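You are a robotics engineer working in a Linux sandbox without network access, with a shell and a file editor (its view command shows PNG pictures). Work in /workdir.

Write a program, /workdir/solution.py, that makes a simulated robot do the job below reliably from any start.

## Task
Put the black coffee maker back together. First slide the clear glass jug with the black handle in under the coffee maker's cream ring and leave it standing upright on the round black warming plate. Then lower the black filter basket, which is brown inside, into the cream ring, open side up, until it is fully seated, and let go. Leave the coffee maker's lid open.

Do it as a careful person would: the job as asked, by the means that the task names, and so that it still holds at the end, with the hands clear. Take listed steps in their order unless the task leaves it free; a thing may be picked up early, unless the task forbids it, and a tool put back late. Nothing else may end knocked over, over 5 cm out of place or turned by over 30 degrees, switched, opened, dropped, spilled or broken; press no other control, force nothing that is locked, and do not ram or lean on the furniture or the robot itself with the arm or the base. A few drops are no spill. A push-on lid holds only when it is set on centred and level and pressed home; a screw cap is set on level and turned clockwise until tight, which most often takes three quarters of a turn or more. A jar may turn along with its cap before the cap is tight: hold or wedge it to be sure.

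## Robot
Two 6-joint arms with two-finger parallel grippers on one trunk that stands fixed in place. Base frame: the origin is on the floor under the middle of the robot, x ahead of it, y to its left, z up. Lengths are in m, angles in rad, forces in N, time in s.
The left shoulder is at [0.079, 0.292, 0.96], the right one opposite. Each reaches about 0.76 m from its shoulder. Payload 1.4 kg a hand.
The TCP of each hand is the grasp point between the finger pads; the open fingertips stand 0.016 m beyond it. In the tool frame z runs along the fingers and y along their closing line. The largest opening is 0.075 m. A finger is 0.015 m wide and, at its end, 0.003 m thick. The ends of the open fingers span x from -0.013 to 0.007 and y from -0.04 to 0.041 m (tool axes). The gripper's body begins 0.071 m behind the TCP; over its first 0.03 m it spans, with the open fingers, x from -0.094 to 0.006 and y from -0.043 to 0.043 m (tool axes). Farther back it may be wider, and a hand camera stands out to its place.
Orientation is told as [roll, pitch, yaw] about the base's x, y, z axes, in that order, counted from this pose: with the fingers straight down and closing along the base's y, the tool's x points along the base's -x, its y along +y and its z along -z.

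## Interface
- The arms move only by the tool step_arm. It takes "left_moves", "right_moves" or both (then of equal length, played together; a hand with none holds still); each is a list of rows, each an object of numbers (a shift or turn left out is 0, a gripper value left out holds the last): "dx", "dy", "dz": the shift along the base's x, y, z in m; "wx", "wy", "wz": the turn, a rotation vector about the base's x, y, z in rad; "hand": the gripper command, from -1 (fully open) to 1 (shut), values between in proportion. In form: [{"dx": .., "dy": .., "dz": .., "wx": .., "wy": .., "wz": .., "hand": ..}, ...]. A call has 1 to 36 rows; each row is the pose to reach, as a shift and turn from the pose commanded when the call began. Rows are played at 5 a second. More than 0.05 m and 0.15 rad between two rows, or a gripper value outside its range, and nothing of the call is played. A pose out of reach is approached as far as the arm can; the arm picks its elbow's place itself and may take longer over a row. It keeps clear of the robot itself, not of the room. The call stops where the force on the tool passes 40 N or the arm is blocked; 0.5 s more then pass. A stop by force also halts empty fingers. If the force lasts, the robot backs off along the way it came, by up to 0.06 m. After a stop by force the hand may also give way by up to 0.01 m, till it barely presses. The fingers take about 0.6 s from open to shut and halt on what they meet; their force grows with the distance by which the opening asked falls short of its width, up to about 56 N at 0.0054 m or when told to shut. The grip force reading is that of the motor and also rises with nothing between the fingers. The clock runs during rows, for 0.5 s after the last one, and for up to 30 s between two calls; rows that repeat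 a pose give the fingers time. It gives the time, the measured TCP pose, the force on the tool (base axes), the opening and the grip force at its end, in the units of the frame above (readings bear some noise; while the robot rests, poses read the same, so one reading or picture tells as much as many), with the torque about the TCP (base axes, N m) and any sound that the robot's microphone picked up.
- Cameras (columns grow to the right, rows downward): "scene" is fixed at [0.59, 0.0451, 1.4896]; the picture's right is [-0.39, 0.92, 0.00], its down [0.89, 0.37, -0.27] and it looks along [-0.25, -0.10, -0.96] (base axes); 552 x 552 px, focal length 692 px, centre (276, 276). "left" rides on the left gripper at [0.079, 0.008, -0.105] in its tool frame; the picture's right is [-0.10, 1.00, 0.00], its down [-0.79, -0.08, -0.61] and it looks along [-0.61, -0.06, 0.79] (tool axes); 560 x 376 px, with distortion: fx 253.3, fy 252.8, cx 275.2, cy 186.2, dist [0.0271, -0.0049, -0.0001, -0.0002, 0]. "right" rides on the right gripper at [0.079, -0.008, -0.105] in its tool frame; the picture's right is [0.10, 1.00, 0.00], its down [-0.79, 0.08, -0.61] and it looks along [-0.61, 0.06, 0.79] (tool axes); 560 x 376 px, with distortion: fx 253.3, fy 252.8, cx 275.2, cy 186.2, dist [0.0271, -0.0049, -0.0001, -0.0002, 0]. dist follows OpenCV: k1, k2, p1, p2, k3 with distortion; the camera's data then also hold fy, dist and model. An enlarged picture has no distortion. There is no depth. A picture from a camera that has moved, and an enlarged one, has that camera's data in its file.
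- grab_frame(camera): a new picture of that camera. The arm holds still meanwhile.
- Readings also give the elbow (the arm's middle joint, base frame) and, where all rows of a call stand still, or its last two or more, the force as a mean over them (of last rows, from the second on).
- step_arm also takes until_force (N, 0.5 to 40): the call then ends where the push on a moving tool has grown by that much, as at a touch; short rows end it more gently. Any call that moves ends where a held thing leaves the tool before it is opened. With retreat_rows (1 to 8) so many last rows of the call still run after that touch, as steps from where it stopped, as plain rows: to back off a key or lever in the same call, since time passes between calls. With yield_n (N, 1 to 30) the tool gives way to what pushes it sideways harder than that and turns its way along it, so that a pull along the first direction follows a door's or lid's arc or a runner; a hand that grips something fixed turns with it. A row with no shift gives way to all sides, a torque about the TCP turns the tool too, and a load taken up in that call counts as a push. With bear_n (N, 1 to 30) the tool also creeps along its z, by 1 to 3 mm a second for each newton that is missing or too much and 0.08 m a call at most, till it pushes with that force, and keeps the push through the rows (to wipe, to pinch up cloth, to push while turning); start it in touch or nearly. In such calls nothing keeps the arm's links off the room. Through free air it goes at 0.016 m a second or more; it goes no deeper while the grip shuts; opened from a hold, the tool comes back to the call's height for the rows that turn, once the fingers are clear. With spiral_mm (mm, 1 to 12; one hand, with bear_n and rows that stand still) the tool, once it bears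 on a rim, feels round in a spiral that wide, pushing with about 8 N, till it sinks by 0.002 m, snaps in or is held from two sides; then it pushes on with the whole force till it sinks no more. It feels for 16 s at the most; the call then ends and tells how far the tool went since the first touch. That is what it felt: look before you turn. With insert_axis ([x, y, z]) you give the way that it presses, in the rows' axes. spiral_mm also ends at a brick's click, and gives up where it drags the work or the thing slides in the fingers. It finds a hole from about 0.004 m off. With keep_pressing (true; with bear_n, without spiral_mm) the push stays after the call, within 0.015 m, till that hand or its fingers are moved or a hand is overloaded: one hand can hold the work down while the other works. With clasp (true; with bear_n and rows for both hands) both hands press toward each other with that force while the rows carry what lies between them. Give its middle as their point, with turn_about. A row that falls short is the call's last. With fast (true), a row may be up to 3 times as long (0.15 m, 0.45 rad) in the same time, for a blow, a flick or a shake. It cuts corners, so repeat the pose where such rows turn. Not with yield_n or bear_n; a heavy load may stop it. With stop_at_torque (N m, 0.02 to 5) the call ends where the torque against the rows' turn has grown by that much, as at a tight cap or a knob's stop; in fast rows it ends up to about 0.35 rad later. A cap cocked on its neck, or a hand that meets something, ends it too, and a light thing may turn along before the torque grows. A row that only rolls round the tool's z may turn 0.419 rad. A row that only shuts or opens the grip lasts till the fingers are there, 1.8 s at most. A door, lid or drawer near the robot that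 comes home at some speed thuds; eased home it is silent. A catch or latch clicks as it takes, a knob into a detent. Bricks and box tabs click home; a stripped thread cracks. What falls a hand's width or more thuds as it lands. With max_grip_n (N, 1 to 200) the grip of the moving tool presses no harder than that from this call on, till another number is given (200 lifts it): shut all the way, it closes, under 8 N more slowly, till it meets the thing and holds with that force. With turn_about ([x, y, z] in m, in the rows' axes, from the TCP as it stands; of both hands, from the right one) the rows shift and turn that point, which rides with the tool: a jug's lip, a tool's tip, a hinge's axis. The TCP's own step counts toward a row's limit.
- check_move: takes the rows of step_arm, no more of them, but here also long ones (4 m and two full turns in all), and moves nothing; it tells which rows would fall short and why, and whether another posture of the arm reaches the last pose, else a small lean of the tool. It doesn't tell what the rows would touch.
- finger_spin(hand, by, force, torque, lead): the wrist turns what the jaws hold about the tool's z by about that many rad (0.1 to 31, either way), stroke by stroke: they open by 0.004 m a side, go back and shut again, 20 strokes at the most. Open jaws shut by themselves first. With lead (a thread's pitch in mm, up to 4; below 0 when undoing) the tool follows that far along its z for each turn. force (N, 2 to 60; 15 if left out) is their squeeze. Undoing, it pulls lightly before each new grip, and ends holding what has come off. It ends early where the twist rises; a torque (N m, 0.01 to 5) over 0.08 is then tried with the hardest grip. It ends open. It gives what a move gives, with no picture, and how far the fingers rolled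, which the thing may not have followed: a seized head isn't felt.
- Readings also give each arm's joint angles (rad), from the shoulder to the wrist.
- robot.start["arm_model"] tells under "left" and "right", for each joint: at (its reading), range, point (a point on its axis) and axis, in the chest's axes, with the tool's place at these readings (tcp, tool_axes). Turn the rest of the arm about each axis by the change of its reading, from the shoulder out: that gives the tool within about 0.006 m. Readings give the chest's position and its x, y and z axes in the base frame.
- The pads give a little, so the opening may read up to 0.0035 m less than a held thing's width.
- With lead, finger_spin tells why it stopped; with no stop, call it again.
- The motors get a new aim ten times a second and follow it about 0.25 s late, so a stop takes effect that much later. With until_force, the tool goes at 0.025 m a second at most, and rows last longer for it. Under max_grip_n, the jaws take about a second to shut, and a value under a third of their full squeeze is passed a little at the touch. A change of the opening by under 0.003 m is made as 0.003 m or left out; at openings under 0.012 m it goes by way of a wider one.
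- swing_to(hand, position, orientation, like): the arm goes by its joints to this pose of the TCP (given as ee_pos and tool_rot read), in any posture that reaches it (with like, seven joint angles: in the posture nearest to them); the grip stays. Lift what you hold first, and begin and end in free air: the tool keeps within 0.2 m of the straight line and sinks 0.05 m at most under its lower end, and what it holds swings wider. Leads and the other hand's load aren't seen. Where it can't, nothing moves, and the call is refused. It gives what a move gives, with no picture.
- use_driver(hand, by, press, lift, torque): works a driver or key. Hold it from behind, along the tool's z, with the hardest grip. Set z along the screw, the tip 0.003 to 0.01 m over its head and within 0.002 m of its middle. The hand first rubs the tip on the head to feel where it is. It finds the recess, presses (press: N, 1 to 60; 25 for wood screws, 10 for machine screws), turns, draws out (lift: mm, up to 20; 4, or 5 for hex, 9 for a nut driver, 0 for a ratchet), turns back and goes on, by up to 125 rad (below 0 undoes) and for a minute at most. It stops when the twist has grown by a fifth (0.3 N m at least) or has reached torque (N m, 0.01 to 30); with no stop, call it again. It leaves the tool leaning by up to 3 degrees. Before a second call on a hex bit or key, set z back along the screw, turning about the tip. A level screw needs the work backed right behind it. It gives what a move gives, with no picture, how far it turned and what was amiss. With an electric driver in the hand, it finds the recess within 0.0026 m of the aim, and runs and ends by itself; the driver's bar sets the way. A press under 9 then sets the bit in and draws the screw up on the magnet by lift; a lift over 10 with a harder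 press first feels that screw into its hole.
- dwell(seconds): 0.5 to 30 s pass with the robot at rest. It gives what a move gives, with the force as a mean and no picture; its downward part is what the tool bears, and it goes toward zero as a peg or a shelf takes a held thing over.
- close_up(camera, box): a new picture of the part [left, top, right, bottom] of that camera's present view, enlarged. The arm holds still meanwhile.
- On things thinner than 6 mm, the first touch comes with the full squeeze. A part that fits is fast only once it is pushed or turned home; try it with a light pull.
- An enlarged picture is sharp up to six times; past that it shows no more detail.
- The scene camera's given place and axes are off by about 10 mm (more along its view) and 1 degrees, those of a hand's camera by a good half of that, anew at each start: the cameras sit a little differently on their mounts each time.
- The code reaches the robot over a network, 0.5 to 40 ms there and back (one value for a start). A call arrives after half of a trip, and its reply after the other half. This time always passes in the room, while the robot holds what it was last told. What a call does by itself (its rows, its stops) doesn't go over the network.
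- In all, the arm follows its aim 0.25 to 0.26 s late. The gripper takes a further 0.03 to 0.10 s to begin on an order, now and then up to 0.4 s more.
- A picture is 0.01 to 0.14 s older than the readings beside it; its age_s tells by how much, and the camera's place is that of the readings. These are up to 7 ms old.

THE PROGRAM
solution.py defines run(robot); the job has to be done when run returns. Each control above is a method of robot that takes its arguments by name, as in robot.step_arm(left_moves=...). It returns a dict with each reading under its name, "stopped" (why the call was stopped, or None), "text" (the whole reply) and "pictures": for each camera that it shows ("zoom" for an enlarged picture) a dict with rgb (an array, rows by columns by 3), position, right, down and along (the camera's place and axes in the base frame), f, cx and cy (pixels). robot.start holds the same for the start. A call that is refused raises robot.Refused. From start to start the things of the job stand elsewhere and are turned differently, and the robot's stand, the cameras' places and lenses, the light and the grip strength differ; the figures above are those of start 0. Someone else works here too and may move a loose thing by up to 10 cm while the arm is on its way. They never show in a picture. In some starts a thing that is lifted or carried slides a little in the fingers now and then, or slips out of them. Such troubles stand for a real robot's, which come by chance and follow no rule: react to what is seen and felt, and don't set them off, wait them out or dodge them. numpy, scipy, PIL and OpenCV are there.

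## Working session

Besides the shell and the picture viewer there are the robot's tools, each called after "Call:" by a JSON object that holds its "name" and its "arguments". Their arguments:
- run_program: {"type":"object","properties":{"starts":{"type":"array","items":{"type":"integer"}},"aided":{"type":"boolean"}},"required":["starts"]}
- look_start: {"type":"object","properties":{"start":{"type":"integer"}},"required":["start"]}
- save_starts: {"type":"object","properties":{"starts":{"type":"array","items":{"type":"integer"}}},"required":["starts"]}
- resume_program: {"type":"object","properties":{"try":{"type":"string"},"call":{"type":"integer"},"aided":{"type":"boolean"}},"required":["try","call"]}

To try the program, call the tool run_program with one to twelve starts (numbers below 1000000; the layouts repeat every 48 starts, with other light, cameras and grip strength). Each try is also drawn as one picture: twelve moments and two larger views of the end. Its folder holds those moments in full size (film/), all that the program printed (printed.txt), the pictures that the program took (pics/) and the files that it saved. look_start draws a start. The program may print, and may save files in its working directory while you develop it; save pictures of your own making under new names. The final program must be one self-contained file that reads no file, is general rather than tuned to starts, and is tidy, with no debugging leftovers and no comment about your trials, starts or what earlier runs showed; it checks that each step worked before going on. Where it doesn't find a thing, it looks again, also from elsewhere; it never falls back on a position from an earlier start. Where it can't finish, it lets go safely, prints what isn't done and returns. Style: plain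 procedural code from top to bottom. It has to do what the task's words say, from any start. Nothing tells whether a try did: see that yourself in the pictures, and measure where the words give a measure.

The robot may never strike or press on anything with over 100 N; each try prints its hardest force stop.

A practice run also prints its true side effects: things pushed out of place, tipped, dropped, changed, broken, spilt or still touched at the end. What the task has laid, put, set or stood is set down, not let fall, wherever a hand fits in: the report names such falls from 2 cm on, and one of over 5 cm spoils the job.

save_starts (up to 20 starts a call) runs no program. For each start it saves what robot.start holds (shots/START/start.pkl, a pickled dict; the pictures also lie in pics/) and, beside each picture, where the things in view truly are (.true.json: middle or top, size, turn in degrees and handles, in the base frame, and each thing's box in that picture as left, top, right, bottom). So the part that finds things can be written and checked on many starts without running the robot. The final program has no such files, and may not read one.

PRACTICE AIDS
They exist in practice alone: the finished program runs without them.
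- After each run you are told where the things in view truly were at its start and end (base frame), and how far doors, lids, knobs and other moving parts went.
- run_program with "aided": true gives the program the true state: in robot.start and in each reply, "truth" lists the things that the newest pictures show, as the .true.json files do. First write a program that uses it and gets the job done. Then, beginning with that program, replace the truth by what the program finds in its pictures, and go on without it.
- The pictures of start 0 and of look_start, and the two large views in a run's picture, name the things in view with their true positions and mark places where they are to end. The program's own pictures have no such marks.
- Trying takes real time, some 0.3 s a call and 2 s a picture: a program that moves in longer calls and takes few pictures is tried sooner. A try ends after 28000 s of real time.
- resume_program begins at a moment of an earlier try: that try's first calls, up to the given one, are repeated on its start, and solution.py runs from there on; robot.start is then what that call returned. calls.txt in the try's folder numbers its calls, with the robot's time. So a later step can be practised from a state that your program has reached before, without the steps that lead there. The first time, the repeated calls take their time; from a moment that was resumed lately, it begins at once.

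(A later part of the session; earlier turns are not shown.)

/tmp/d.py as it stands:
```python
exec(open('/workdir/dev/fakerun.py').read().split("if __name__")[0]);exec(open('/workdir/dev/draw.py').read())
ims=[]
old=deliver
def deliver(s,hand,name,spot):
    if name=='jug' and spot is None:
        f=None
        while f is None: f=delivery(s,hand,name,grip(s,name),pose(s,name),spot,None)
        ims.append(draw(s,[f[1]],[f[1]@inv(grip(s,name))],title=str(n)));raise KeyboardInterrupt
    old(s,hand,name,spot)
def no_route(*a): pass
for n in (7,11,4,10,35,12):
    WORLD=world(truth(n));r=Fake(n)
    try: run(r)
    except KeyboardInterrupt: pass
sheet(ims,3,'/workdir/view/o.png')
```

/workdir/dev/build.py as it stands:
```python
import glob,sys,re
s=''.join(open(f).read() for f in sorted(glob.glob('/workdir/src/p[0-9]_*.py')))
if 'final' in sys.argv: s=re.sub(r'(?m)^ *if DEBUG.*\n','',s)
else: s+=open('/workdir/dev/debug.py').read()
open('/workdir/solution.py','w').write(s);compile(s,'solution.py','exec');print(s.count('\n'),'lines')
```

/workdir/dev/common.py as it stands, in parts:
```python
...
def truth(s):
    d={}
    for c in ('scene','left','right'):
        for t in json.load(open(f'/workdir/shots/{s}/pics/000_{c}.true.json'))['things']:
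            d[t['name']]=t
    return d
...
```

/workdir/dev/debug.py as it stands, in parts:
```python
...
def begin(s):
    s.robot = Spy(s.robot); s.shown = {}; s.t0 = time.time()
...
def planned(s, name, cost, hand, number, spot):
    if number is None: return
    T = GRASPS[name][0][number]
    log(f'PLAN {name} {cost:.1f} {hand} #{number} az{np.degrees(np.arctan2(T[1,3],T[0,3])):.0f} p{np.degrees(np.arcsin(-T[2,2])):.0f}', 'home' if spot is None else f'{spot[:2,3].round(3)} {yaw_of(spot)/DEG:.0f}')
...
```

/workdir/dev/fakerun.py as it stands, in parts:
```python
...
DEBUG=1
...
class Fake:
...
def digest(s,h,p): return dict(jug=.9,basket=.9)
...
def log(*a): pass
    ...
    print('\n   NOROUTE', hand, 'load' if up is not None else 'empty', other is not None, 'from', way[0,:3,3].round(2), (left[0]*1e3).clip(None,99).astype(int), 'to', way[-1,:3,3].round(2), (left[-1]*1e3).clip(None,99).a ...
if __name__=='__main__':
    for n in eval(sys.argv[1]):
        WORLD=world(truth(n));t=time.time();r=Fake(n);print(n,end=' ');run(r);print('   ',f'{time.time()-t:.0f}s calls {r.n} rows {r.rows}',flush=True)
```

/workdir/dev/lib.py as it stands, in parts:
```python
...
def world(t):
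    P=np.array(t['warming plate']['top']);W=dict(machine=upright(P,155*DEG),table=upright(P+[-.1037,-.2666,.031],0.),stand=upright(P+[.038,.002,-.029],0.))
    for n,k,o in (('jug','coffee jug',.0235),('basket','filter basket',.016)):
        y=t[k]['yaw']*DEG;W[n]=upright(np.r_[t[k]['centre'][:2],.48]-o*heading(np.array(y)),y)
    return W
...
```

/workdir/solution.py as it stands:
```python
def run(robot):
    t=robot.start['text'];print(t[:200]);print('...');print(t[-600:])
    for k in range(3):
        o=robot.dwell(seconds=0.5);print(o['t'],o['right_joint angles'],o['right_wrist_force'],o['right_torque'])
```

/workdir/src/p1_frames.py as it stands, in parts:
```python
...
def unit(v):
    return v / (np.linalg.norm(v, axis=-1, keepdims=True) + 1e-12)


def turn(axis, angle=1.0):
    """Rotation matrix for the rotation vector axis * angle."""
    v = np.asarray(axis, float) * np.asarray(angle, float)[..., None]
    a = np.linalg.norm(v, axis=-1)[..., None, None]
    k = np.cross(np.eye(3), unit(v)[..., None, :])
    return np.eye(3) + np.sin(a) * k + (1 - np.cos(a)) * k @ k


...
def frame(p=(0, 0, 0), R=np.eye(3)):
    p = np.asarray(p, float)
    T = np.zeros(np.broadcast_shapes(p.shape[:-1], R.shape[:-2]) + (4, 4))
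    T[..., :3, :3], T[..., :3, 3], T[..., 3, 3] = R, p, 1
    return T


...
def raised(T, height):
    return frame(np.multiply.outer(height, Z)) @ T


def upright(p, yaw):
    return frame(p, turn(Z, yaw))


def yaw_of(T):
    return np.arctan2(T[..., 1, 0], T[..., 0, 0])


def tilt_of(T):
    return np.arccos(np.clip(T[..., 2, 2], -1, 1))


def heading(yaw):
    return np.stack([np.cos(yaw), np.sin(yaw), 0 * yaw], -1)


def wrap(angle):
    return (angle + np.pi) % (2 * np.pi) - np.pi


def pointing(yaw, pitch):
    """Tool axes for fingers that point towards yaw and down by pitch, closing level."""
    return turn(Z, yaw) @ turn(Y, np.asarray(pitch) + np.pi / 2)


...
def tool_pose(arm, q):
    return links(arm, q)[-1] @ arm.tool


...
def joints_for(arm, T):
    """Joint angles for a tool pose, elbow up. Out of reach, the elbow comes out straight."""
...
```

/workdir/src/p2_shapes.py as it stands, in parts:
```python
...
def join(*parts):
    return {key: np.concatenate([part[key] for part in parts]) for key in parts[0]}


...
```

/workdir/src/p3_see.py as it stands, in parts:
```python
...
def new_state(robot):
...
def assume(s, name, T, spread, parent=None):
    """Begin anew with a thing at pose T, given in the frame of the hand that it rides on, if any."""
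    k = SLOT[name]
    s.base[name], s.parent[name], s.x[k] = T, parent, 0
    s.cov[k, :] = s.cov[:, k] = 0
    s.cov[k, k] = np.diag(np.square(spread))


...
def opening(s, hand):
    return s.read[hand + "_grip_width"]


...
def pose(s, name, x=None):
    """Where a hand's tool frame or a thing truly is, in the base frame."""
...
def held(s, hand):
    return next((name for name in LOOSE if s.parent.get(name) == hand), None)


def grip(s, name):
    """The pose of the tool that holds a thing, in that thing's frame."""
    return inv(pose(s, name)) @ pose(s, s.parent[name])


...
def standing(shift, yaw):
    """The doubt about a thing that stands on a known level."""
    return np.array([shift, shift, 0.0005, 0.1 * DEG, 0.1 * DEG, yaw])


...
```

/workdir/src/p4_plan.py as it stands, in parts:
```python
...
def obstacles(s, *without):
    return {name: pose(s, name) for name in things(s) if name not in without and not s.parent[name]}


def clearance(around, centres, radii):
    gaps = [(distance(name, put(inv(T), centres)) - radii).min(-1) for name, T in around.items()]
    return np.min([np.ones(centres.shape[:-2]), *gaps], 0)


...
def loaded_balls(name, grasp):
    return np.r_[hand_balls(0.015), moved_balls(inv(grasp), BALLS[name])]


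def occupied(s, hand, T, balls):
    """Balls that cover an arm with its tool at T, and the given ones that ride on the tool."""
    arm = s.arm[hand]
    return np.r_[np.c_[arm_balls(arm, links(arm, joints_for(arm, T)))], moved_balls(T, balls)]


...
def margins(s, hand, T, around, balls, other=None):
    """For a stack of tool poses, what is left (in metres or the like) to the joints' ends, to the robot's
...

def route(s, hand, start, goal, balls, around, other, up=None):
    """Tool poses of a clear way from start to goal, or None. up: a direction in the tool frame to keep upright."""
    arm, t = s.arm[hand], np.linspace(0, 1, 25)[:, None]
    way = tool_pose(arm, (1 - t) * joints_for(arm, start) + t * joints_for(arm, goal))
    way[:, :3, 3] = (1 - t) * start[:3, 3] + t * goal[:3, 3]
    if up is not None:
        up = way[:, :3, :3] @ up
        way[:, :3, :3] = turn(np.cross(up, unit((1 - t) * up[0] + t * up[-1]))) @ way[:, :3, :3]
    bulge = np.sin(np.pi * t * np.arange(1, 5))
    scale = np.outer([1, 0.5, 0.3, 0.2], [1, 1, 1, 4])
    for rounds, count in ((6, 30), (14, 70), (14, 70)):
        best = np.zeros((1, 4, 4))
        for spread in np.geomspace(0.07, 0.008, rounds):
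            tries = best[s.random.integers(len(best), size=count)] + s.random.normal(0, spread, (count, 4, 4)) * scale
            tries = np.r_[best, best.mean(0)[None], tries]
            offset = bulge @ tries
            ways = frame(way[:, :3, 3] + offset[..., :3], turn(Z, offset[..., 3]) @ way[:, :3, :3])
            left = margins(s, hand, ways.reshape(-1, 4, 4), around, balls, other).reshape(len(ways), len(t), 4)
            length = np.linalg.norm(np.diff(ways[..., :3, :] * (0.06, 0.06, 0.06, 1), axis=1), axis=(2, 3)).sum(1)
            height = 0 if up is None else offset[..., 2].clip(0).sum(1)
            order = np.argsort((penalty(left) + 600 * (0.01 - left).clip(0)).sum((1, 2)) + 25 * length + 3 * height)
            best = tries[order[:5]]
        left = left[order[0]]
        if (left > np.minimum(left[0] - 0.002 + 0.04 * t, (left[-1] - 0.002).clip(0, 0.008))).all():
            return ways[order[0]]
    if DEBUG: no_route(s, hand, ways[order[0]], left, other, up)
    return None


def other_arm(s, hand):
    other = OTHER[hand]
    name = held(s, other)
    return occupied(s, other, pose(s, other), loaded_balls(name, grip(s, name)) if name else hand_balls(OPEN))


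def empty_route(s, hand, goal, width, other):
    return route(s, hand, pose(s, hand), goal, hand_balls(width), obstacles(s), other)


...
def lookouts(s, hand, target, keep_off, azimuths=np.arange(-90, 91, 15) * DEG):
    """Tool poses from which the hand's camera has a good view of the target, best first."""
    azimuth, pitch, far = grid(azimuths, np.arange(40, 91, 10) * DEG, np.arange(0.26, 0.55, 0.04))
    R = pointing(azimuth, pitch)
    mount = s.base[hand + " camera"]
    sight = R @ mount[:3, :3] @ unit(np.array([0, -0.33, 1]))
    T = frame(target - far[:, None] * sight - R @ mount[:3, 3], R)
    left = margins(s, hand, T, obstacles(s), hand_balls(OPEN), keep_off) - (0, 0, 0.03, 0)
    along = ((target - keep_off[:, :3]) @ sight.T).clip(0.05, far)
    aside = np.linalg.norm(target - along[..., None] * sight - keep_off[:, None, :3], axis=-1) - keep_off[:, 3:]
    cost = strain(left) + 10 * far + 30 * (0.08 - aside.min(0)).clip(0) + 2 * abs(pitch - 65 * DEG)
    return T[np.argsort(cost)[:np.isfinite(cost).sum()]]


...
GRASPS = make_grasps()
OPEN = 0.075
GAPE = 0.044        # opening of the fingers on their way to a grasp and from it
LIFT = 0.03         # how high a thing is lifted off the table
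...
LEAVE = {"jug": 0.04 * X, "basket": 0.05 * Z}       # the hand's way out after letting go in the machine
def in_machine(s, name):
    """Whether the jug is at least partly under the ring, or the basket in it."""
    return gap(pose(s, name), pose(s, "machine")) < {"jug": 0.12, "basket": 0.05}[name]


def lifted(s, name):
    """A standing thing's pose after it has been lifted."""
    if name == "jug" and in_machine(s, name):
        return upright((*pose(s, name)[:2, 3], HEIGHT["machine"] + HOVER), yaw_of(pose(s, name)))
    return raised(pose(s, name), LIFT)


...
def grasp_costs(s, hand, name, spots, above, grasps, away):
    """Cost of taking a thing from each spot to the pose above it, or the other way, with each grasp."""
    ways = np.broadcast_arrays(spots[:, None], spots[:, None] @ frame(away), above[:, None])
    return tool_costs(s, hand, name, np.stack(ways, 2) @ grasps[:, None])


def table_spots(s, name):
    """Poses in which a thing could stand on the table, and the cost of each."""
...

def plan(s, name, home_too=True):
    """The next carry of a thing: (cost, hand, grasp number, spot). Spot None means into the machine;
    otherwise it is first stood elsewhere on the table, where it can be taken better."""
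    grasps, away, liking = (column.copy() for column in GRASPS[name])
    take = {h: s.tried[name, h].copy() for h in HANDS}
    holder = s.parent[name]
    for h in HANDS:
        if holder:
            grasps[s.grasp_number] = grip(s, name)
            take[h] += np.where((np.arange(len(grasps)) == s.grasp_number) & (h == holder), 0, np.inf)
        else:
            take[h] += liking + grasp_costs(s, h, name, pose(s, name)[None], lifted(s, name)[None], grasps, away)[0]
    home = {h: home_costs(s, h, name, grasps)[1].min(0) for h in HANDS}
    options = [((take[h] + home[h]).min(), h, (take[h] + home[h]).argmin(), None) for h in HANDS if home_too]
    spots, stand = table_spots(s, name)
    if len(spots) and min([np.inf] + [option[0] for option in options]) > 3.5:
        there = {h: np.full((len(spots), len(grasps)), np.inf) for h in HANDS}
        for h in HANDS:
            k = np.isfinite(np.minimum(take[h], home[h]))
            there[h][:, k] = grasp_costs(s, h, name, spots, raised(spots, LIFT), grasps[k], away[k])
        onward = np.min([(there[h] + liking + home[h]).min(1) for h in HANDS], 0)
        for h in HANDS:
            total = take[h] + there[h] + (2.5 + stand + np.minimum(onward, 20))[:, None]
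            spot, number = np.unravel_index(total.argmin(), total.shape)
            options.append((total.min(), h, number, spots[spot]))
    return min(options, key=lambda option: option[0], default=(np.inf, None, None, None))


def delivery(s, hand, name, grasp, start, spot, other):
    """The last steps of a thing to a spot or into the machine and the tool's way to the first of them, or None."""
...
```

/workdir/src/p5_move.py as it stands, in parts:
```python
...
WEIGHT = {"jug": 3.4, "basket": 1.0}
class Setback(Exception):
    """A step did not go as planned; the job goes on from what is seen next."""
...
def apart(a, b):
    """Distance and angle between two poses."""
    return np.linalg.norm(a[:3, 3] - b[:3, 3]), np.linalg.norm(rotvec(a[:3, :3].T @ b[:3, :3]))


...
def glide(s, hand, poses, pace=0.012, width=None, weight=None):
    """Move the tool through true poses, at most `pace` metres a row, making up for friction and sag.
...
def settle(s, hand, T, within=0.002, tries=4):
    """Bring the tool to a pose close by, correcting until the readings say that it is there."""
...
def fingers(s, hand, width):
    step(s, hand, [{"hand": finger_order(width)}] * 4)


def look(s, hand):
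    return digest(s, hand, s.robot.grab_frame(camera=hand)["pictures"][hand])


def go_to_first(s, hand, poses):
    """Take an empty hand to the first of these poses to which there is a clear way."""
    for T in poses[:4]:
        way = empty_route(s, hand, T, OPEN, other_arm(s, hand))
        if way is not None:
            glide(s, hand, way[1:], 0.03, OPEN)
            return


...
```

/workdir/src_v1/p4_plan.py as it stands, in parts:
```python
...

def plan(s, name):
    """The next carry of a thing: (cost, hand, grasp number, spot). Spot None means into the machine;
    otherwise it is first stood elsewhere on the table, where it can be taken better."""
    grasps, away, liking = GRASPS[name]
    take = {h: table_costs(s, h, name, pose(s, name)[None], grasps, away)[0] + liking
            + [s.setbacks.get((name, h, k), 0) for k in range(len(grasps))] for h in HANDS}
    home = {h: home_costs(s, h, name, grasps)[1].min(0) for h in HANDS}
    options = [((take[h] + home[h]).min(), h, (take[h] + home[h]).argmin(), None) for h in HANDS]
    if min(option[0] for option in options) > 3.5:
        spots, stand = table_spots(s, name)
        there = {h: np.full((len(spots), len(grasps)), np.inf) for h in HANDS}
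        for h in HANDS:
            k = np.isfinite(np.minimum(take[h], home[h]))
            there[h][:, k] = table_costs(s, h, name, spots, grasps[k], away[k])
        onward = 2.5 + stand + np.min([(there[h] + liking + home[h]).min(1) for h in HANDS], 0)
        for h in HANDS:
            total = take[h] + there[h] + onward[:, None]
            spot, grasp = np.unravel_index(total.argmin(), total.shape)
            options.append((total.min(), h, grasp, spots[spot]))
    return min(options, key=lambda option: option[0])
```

View /workdir/view/o.png

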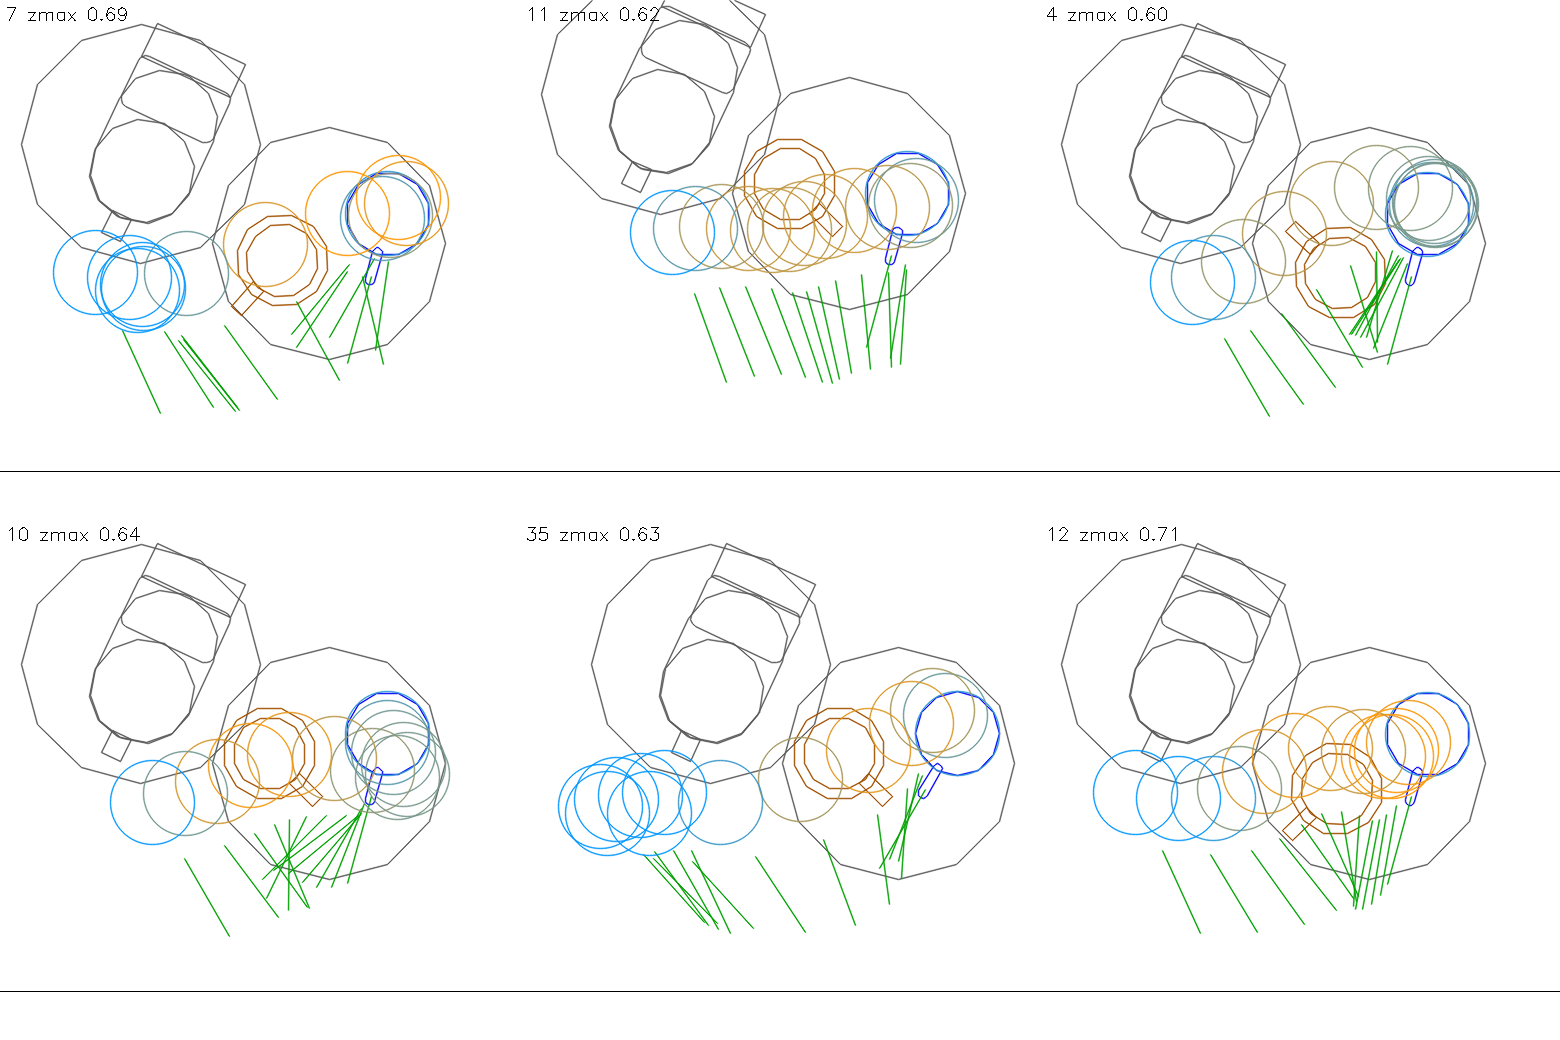

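```bash
cd /workdir && python - <<'E'
s=open('src/p4_plan.py').read()
a=s.index('def route(');b=s.index('def other_arm')
s=s[:a]+'''def route(s, hand, start, goal, balls, around, other, up=None):
    """Tool poses of a clear way from start to goal, or None. up: a direction in the tool frame to keep upright.
    The straight way is bent by sine waves in x, y, z and yaw, improved step by step from several first guesses."""
    arm, t = s.arm[hand], np.linspace(0, 1, 29)[:, None]
    way = tool_pose(arm, (1 - t) * joints_for(arm, start) + t * joints_for(arm, goal))
    way[:, :3, 3] = (1 - t) * start[:3, 3] + t * goal[:3, 3]
    if up is not None:
        up = way[:, :3, :3] @ up
        way[:, :3, :3] = turn(np.cross(up, unit((1 - t) * up[0] + t * up[-1]))) @ way[:, :3, :3]
    waves = np.sin(np.pi * t * np.arange(1, 7))
    stiffness = np.repeat(200 * np.arange(1, 7) ** 2, 4)
    probes = 0.003 * np.r_[np.zeros((1, 4)), np.eye(4)][:, None, None]
    for first in (np.outer([0, 0.12], np.eye(4)[2]), s.random.normal((0, 0, 0.08, 0), 0.08, (8, 4))):
        sizes = np.zeros((len(first), 6, 4))
        sizes[:, 0] = first
        for stride in np.geomspace(0.05, 0.001, 18):
            bend = waves @ sizes + probes
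            ways = frame(way[:, :3, 3] + bend[..., :3], turn(Z, 4 * bend[..., 3]) @ way[:, :3, :3])
            left = margins(s, hand, ways.reshape(-1, 4, 4), around, balls, other).reshape(bend.shape)
            lack = 50 * (0.03 - left).clip(0) + 200 * (0.014 - left).clip(0)
            gain = np.einsum("tk,dntm->nkdtm", waves, (lack[1:] - lack[0]) / 0.003).reshape(len(first), 24, -1)
            lack, flat = lack[0].reshape(len(first), -1, 1), sizes.reshape(len(first), -1, 1)
            cost = (lack ** 2).sum((1, 2)) + flat[..., 0] ** 2 @ stiffness
            change = np.linalg.solve(gain @ gain.swapaxes(1, 2) + np.diag(stiffness),
                                     gain @ lack + stiffness[:, None] * flat).reshape(sizes.shape)
            sizes -= change * stride / np.maximum(stride, np.linalg.norm(change, axis=(1, 2), keepdims=True))
        left = left[0, cost.argmin()]
        if (left > np.minimum(left[0] - 0.002 + 0.04 * t, (left[-1] - 0.002).clip(0, 0.008))).all():
            return ways[0, cost.argmin()]
    if DEBUG: no_route(s, hand, ways[0, cost.argmin()], left, other, up)
    return None


'''+s[b:]
s=s.replace("np.arange(0.26, 0.55, 0.04))","np.arange(0.26, 0.63, 0.04))")
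s=s.replace('''def plan(s, name, home_too=True):''','''def plan(s, name):''').replace(" for h in HANDS if home_too]"," for h in HANDS]")
s=s.replace("min([np.inf] + [option[0] for option in options]) > 3.5","min(option[0] for option in options) > 3.5").replace(", default=(np.inf, None, None, None))",")")
open('src/p4_plan.py','w').write(s)

s=open('src/p5_move.py').read()
a=s.index('def go_to_first(')
s=s[:a]+'''def go_to_lookout(s, hand, poses):
    """Take an empty hand to one of the best of these poses, or else back beside its shoulder."""
    side = 1 if hand == "left" else -1
    for T in [*poses[:1], *poses[4:30:12], frame((0.28, 0.33 * side, 0.86), pointing(-0.4 * side, 70 * DEG))]:
        way = empty_route(s, hand, T, OPEN, other_arm(s, hand))
        if way is not None:
            glide(s, hand, way[1:], 0.03, OPEN)
            return


def look_around(s, hand, target, attempt):
    """Look at a point from high up; each attempt does so from another side."""
    if not held(s, hand):
        inward = 1 if hand == "right" else -1
        azimuths = inward * (np.array([-15, 0, 15]) + (30, 65, 0, 45)[attempt % 4]) * DEG
        poses = lookouts(s, hand, target, other_arm(s, hand), azimuths)
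        go_to_lookout(s, hand, poses[poses[:, 2, 3] > 0.72])
    return look(s, hand)


def survey(s):
    """Look with both hands until the machine, the tables, the basket and the jug are seen. Returns what is not."""
    unseen = set(LOOSE)
    for attempt in range(4):
        for hand, name in (("right", "table"), ("left", "machine")):
            name = next((n for n in (name, "machine", "ring") if n in s.base), None)
            ahead = np.array([0.5, 0.12 if hand == "left" else -0.12, 0.48])
            target = (pose(s, name)[:3, 3] + ahead) / 2 if name else ahead
            shares = look_around(s, hand, target + 0.07 * Z, attempt)
            unseen -= {n for n in LOOSE if (shares[n] or 0) > (0.55 if in_place(s, n) else 0.62)}
        missing = [name for name in ("machine", "table", "stand") if name not in s.base] + sorted(unseen)
        if not missing and min(s.turn_seen.get(name, 0) for name in ROUND) > 6:
            break
    return missing


# ---------------------------------------------------------------- the steps of the job

def in_place(s, name):
    if not {name, "machine"} <= set(obstacles(s)):
        return False
    T = inv(pose(s, "machine")) @ pose(s, name)
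    allowed = 0.015 if name == "jug" and in_place(s, "basket") else 0.008
    return np.hypot(*T[:2, 3]) < allowed and abs(T[2, 3] - SEAT[name]) < 0.004 and tilt_of(T) < 4 * DEG


def stand_by(s, hand, target, tools, balls):
    """Bring the idle hand to where it sees a thing at the target pose and is out of the other hand's way."""
    keep_off = np.concatenate([occupied(s, OTHER[hand], T, balls) for T in tools])
    go_to_lookout(s, hand, lookouts(s, hand, target[:3, 3] + 0.06 * Z, keep_off))


def look_for_change(s, hand, name, needed=True):
    """Look, and raise a setback unless the loose things still stand where they were and the named one is seen."""
    were = {n: pose(s, n) for n in obstacles(s) if n in LOOSE}
    share = look(s, hand)[name]
    for n, was in were.items():
        shift, angle = apart(was, pose(s, n))
        if shift > 0.018 or angle > 15 * DEG:
            raise Setback(f"the {n} is not where it was")
    if (share or 0) < 0.55 and (needed or share is not None):
        raise Setback(f"the {name} is not seen where it was")


def check_hold(s, hand, name):
    if not 0.0015 < opening(s, hand) < 0.022:
        raise Setback(f"the {name} is not in the fingers")


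def look_at_load(s, hand, name, both=True):
    shares = [look(s, h)[name] or 0 for h in ((OTHER[hand], hand) if both else (hand,))]
    if max(shares) < 0.55:
        raise Setback(f"the {name} is not seen in the fingers")


def approach(s, hand, name, before, other):
    """The empty hand's way to a pose that is given in a thing's frame."""
    way = empty_route(s, hand, pose(s, name) @ before, GAPE, other)
    if way is None:
        raise Setback(f"no clear way to the {name}")
    return way


def take(s, hand, name, number):
    """Grasp a thing and lift it a little."""
    grasp = GRASPS[name][0][number]
    before = frame(GRASPS[name][1][number]) @ grasp
    way = approach(s, hand, name, before, other_arm(s, hand))
    far = np.nonzero(np.linalg.norm(way[:, :3, 3] - way[-1, :3, 3], axis=1) > 0.06)[0]
    if len(far) > 1:
        glide(s, hand, way[1:far[-1] + 1], 0.03, GAPE)
        look_for_change(s, hand, name, False)
        way = approach(s, hand, name, before, other_arm(s, hand))
    glide(s, hand, way[1:], 0.02, GAPE)
    look_for_change(s, hand, name)
    settle(s, hand, pose(s, name) @ before, 0.004)
    s.trail[hand] = [pose(s, hand)]
    glide(s, hand, [pose(s, name) @ grasp])
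    look_for_change(s, hand, name)
    settle(s, hand, pose(s, name) @ grasp)
    fingers(s, hand, 0.0)
    check_hold(s, hand, name)
    goal = lifted(s, name)
    assume(s, name, inv(pose(s, hand)) @ pose(s, name), np.repeat([0.003, 3 * DEG], 3), hand)
    s.trail[hand], s.grasp_number = [], number
    glide(s, hand, [goal @ grip(s, name)], 0.008, weight=WEIGHT[name])
    look_at_load(s, hand, name)
    if not has_slid(s, name):
        settle(s, hand, goal @ grip(s, name), 0.006, 2)


def has_slid(s, name):
    """Whether the fingers have come so far towards the rim, or round the handle, that the hold is poor."""
    meant, now = GRASPS[name][0][s.grasp_number], grip(s, name)
    return now[2, 3] - meant[2, 3] > 0.012 or np.linalg.norm(now[2, :3] - meant[2, :3]) > 20 * DEG


def let_go(s, hand, name, T, away):
    """Set the held thing down at T, open the fingers and draw them away."""
    settle(s, hand, raised(T, 0.005) @ grip(s, name), 0.002, 3)
    glide(s, hand, [raised(T, -0.001) @ grip(s, name)], 0.004)
    glide(s, hand, [raised(T, -0.001) @ grip(s, name)], weight=0.0)
    here = pose(s, name)
    fingers(s, hand, GAPE)
    assume(s, name, upright((*here[:2, 3], T[2, 3]), yaw_of(here)), standing(0.004, 4 * DEG))
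    out = frame(T[:3, :3] @ away) @ pose(s, hand)
    s.trail[hand] = [out]
    glide(s, hand, [out])
    settle(s, hand, out, 0.006, 1)
    s.trail[hand] = []


def deliver(s, hand, name, spot, watch=True):
    """Carry the held thing to a spot on the table or, without one, into the machine, and leave it there."""
    found = delivery(s, hand, name, grip(s, name), pose(s, name), spot, other_arm(s, hand))
    if found is None:
        raise Setback(f"no clear way for the {name}")
    anchor = "machine" if spot is None else "table"
    steps, way = inv(pose(s, anchor)) @ found[0], found[1]
    glide(s, hand, way[1:], 0.02)
    if spot is None:
        tools = [pose(s, hand), *(found[0] @ grip(s, name))]
        stand_by(s, OTHER[hand], found[0][-1], tools, loaded_balls(name, grip(s, name)))
    for k, T in enumerate(steps[:-1] if watch else []):
        if k:
            s.trail[hand].append(pose(s, hand))
            glide(s, hand, [pose(s, anchor) @ T @ grip(s, name)])
        look_at_load(s, hand, name, k in (0, len(steps) - 2))
        settle(s, hand, pose(s, anchor) @ T @ grip(s, name), 0.003)
    let_go(s, hand, name, pose(s, anchor) @ steps[-1], LEAVE[name] if spot is None else GRASPS[name][1][s.grasp_number])
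    shares = [look(s, h)[name] or 0 for h in (hand, OTHER[hand])]
    if max(shares) < 0.55 or (spot is None and not in_place(s, name)):
        raise Setback(f"the {name} does not seem to stand where it was put")


def put_aside(s, name):
    """Stand a held thing on the nearest free spot of the table, even if it cannot be seen."""
    hand, now = s.parent[name], pose(s, name)
    spots, cost = table_spots(s, name)
    cost += 30 * gap(spots, now) + 2 * abs(wrap(yaw_of(spots) - yaw_of(now)))
    cost += grasp_costs(s, hand, name, spots, raised(spots, LIFT), grip(s, name)[None], 0.05 * Z[None])[:, 0]
    if not np.isfinite(cost).any():
        raise Setback(f"there is no room to set the {name} down")
    deliver(s, hand, name, spots[cost.argmin()], False)


def carry(s, name):
    """Carry a thing one stage further: to a better spot on the table, or into the machine."""
    cost, hand, number, spot = plan(s, name)
    if DEBUG: planned(s, name, cost, hand, number, spot)
    if not np.isfinite(cost):
        if s.parent[name]:
            return put_aside(s, name)
        raise Setback(f"there is no way to carry the {name}")
    s.tried[name, hand][number] += 0.6
    if s.parent[name]:
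        grasp, start, way_there = grip(s, name), pose(s, name), []
    else:
        grasp, start = GRASPS[name][0][number], lifted(s, name)
        way_there = approach(s, hand, name, frame(GRASPS[name][1][number]) @ grasp, None)[::3]
    found = delivery(s, hand, name, grasp, start, spot, None)
    if found is None:
        raise Setback(f"no clear way for the {name}")
    steps, way = found
    stand_by(s, OTHER[hand], start, [*way_there, *way[::3], *(steps @ grasp)], loaded_balls(name, grasp))
    if not s.parent[name]:
        look_for_change(s, OTHER[hand], name, False)
        take(s, hand, name, number)
    if has_slid(s, name) and not in_machine(s, name):
        return put_aside(s, name)
    return deliver(s, hand, name, spot)


def back_off(s):
    """After a setback, take the hands out of close quarters the way they came, and open the empty ones."""
    for hand in HANDS:
        name, trail = held(s, hand), s.trail[hand]
        s.trail[hand] = []
        if name and opening(s, hand) < 0.0015:
            here = pose(s, name)
            away = LEAVE[name] if in_machine(s, name) else 0.05 * Z
            level = HEIGHT["machine"] + SEAT[name] if in_machine(s, name) else HEIGHT[name]
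            assume(s, name, upright((*here[:2, 3], level), yaw_of(here)), standing(0.01, 10 * DEG))
            trail, s.weight[hand] = [frame(here[:3, :3] @ away) @ pose(s, hand)], 0.0
        if not held(s, hand) and opening(s, hand) < GAPE - 0.005:
            fingers(s, hand, GAPE)
        if trail:
            glide(s, hand, trail[::-1])


def run(robot):
    s = new_state(robot)
    if DEBUG: begin(s)
    for hand in HANDS:
        digest(s, hand, robot.start["pictures"][hand])
    unsure, missing, searches = True, [], 0
    for attempts_left in range(24, 0, -1):
        try:
            if unsure:
                back_off(s)
                missing = survey(s)
                searches = searches + 1 if missing else 0
            to_do = [name for name in ("jug", "basket") if not in_place(s, name)]
            in_hand = [name for name in LOOSE if s.parent.get(name)]
            give_up = searches > 2 or attempts_left < 5
            if in_hand and (give_up or missing):
                put_aside(s, in_hand[0])
            elif unsure and (give_up or not to_do):
                break
            elif to_do and not missing and not give_up:
                carry(s, to_do[0])
                unsure = False
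                continue
        except (Setback, robot.Refused) as why:
            print("Setback:", why)
            if DEBUG: log("Setback:", why)
        unsure = True
    if missing:
        print("Not seen:", ", ".join(missing))
    to_do = [name for name in ("jug", "basket") if not in_place(s, name)]
    print("Not done: the " + " and the ".join(to_do) + " not in the coffee maker." if to_do else "Done.")
'''
open('src/p5_move.py','w').write(s)
E
OMP_NUM_THREADS=1 python /tmp/d.py | cut -c1-200
```

```text
[j 4.9 r az150 p60 -> [ 4 -8] 165] [j 1.0 l az0 p30 ] [j 4.5 r az-150 p60 -> [ 0 -8] 165] [j 0.4 l az0 p25 ] [j 5.1 r az150 p60 -> [ 4 -8] 165] [j 1.1 l az0 p30 ] [j 4.8 r az150 p72 -> [ 4 -8] 165] [j
```

View /workdir/view/o.png

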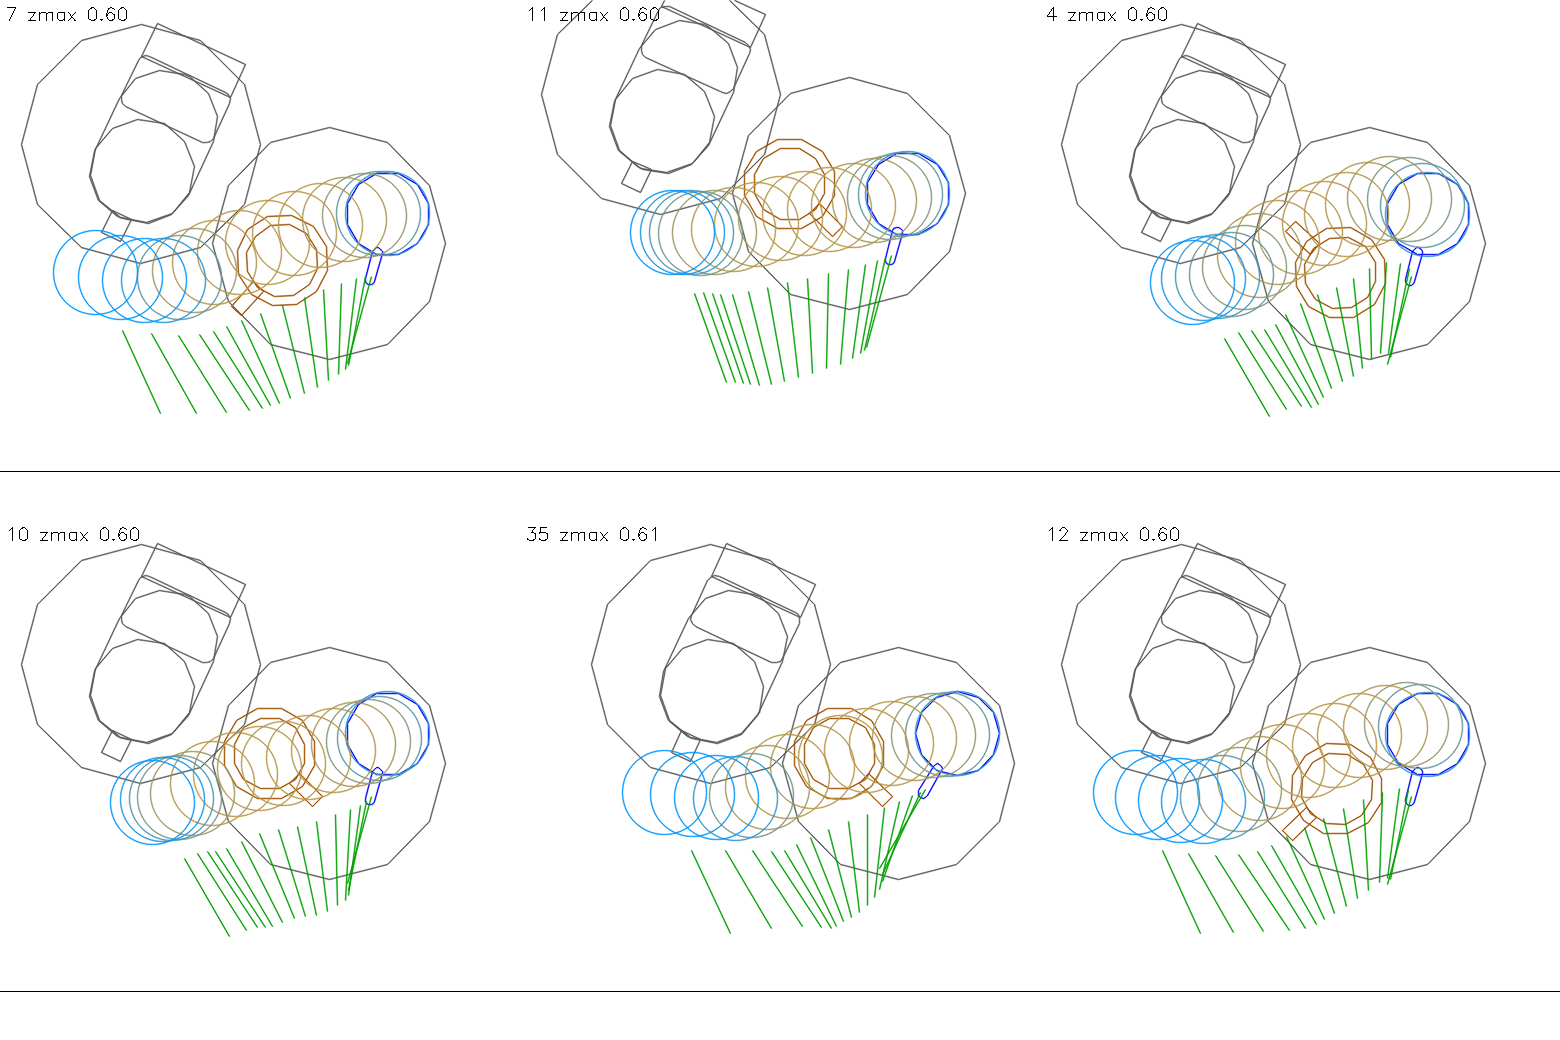

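```bash
cd /workdir && sed -i 's/lack = 50 \* (0.03 - left).clip(0)/lack = 50 * ((0.03, 0.03, 0.04, 0.03) - left).clip(0)/' src/p4_plan.py && python - <<'E'
s=open('dev/fakerun.py').read()
s=s.replace("WORLD=world(truth(n));t=time.time();r=Fake(n);","WORLD=layout(n);t=time.time();r=Fake(n%36);")
s=s.replace("if __name__",'''def layout(n):
    W=world(truth(n%36))
    if n<36: return W
    g=np.random.default_rng(n);name=LOOSE[g.integers(2)];oth=[k for k in LOOSE if k!=name][0]
    while True:
        T=frame(heading(np.array(g.uniform(0,7)))*g.uniform(.03,.1))@W[name]@upright((0,0,0),g.normal(0,.4))
        B=BALLS[name]
        if gap(T,W['table'])<.115 and clearance({oth:W[oth],'machine':W['machine']},put(T,B[:,:3]),B[:,3])>.004: W[name]=T;return W
if __name__''')
open('dev/fakerun.py','w').write(s)
E
cat > dev/fk.sh <<'E'
export OMP_NUM_THREADS=1; (python /workdir/dev/fakerun.py "range($1,$2,2)" > /tmp/a.txt 2>&1 & python /workdir/dev/fakerun.py "range($1+1,$2,2)" > /tmp/b.txt 2>&1; wait); cat /tmp/a.txt /tmp/b.txt | tr '\n' ' ' | sed -E 's/rows [0-9]+ /\n/g' | sed 's/Setback: //g' | sort -n > /tmp/c.txt; grep -cE "Done" /tmp/c.txt; grep -E "NOROUTE|Not|no |Error" /tmp/c.txt | tr -s ' '| cut -c1-${3:-420}
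E
time bash dev/fk.sh 0 36; tail -3 /tmp/c.txt
```

```text
36
33 [j 4.5 r az60 p60 -> [-4 -8] 90] [j 0.5 l az0 p25 ] [b 0.8 l az60 p48 ] Done.     19s calls 50 
34 [j 4.8 r az150 p60 -> [ 4 -8] 165] [j 0.9 l az0 p30 ] [b 0.4 l az-90 p62 ] Done.     18s calls 50 
35 [j 5.0 r az150 p60 -> [ 4 -8] 150] [j 1.2 l az0 p30 ] [b 0.5 l az-120 p62 ] Done.     16s calls 51 
real	5m14.498s
user	8m40.606s
sys	1m11.285s
```

```bash
cd /workdir && python dev/build.py && (nohup bash dev/fk.sh 36 144 > /tmp/fk1.txt 2>&1 &)
```

```text
1413 lines
```

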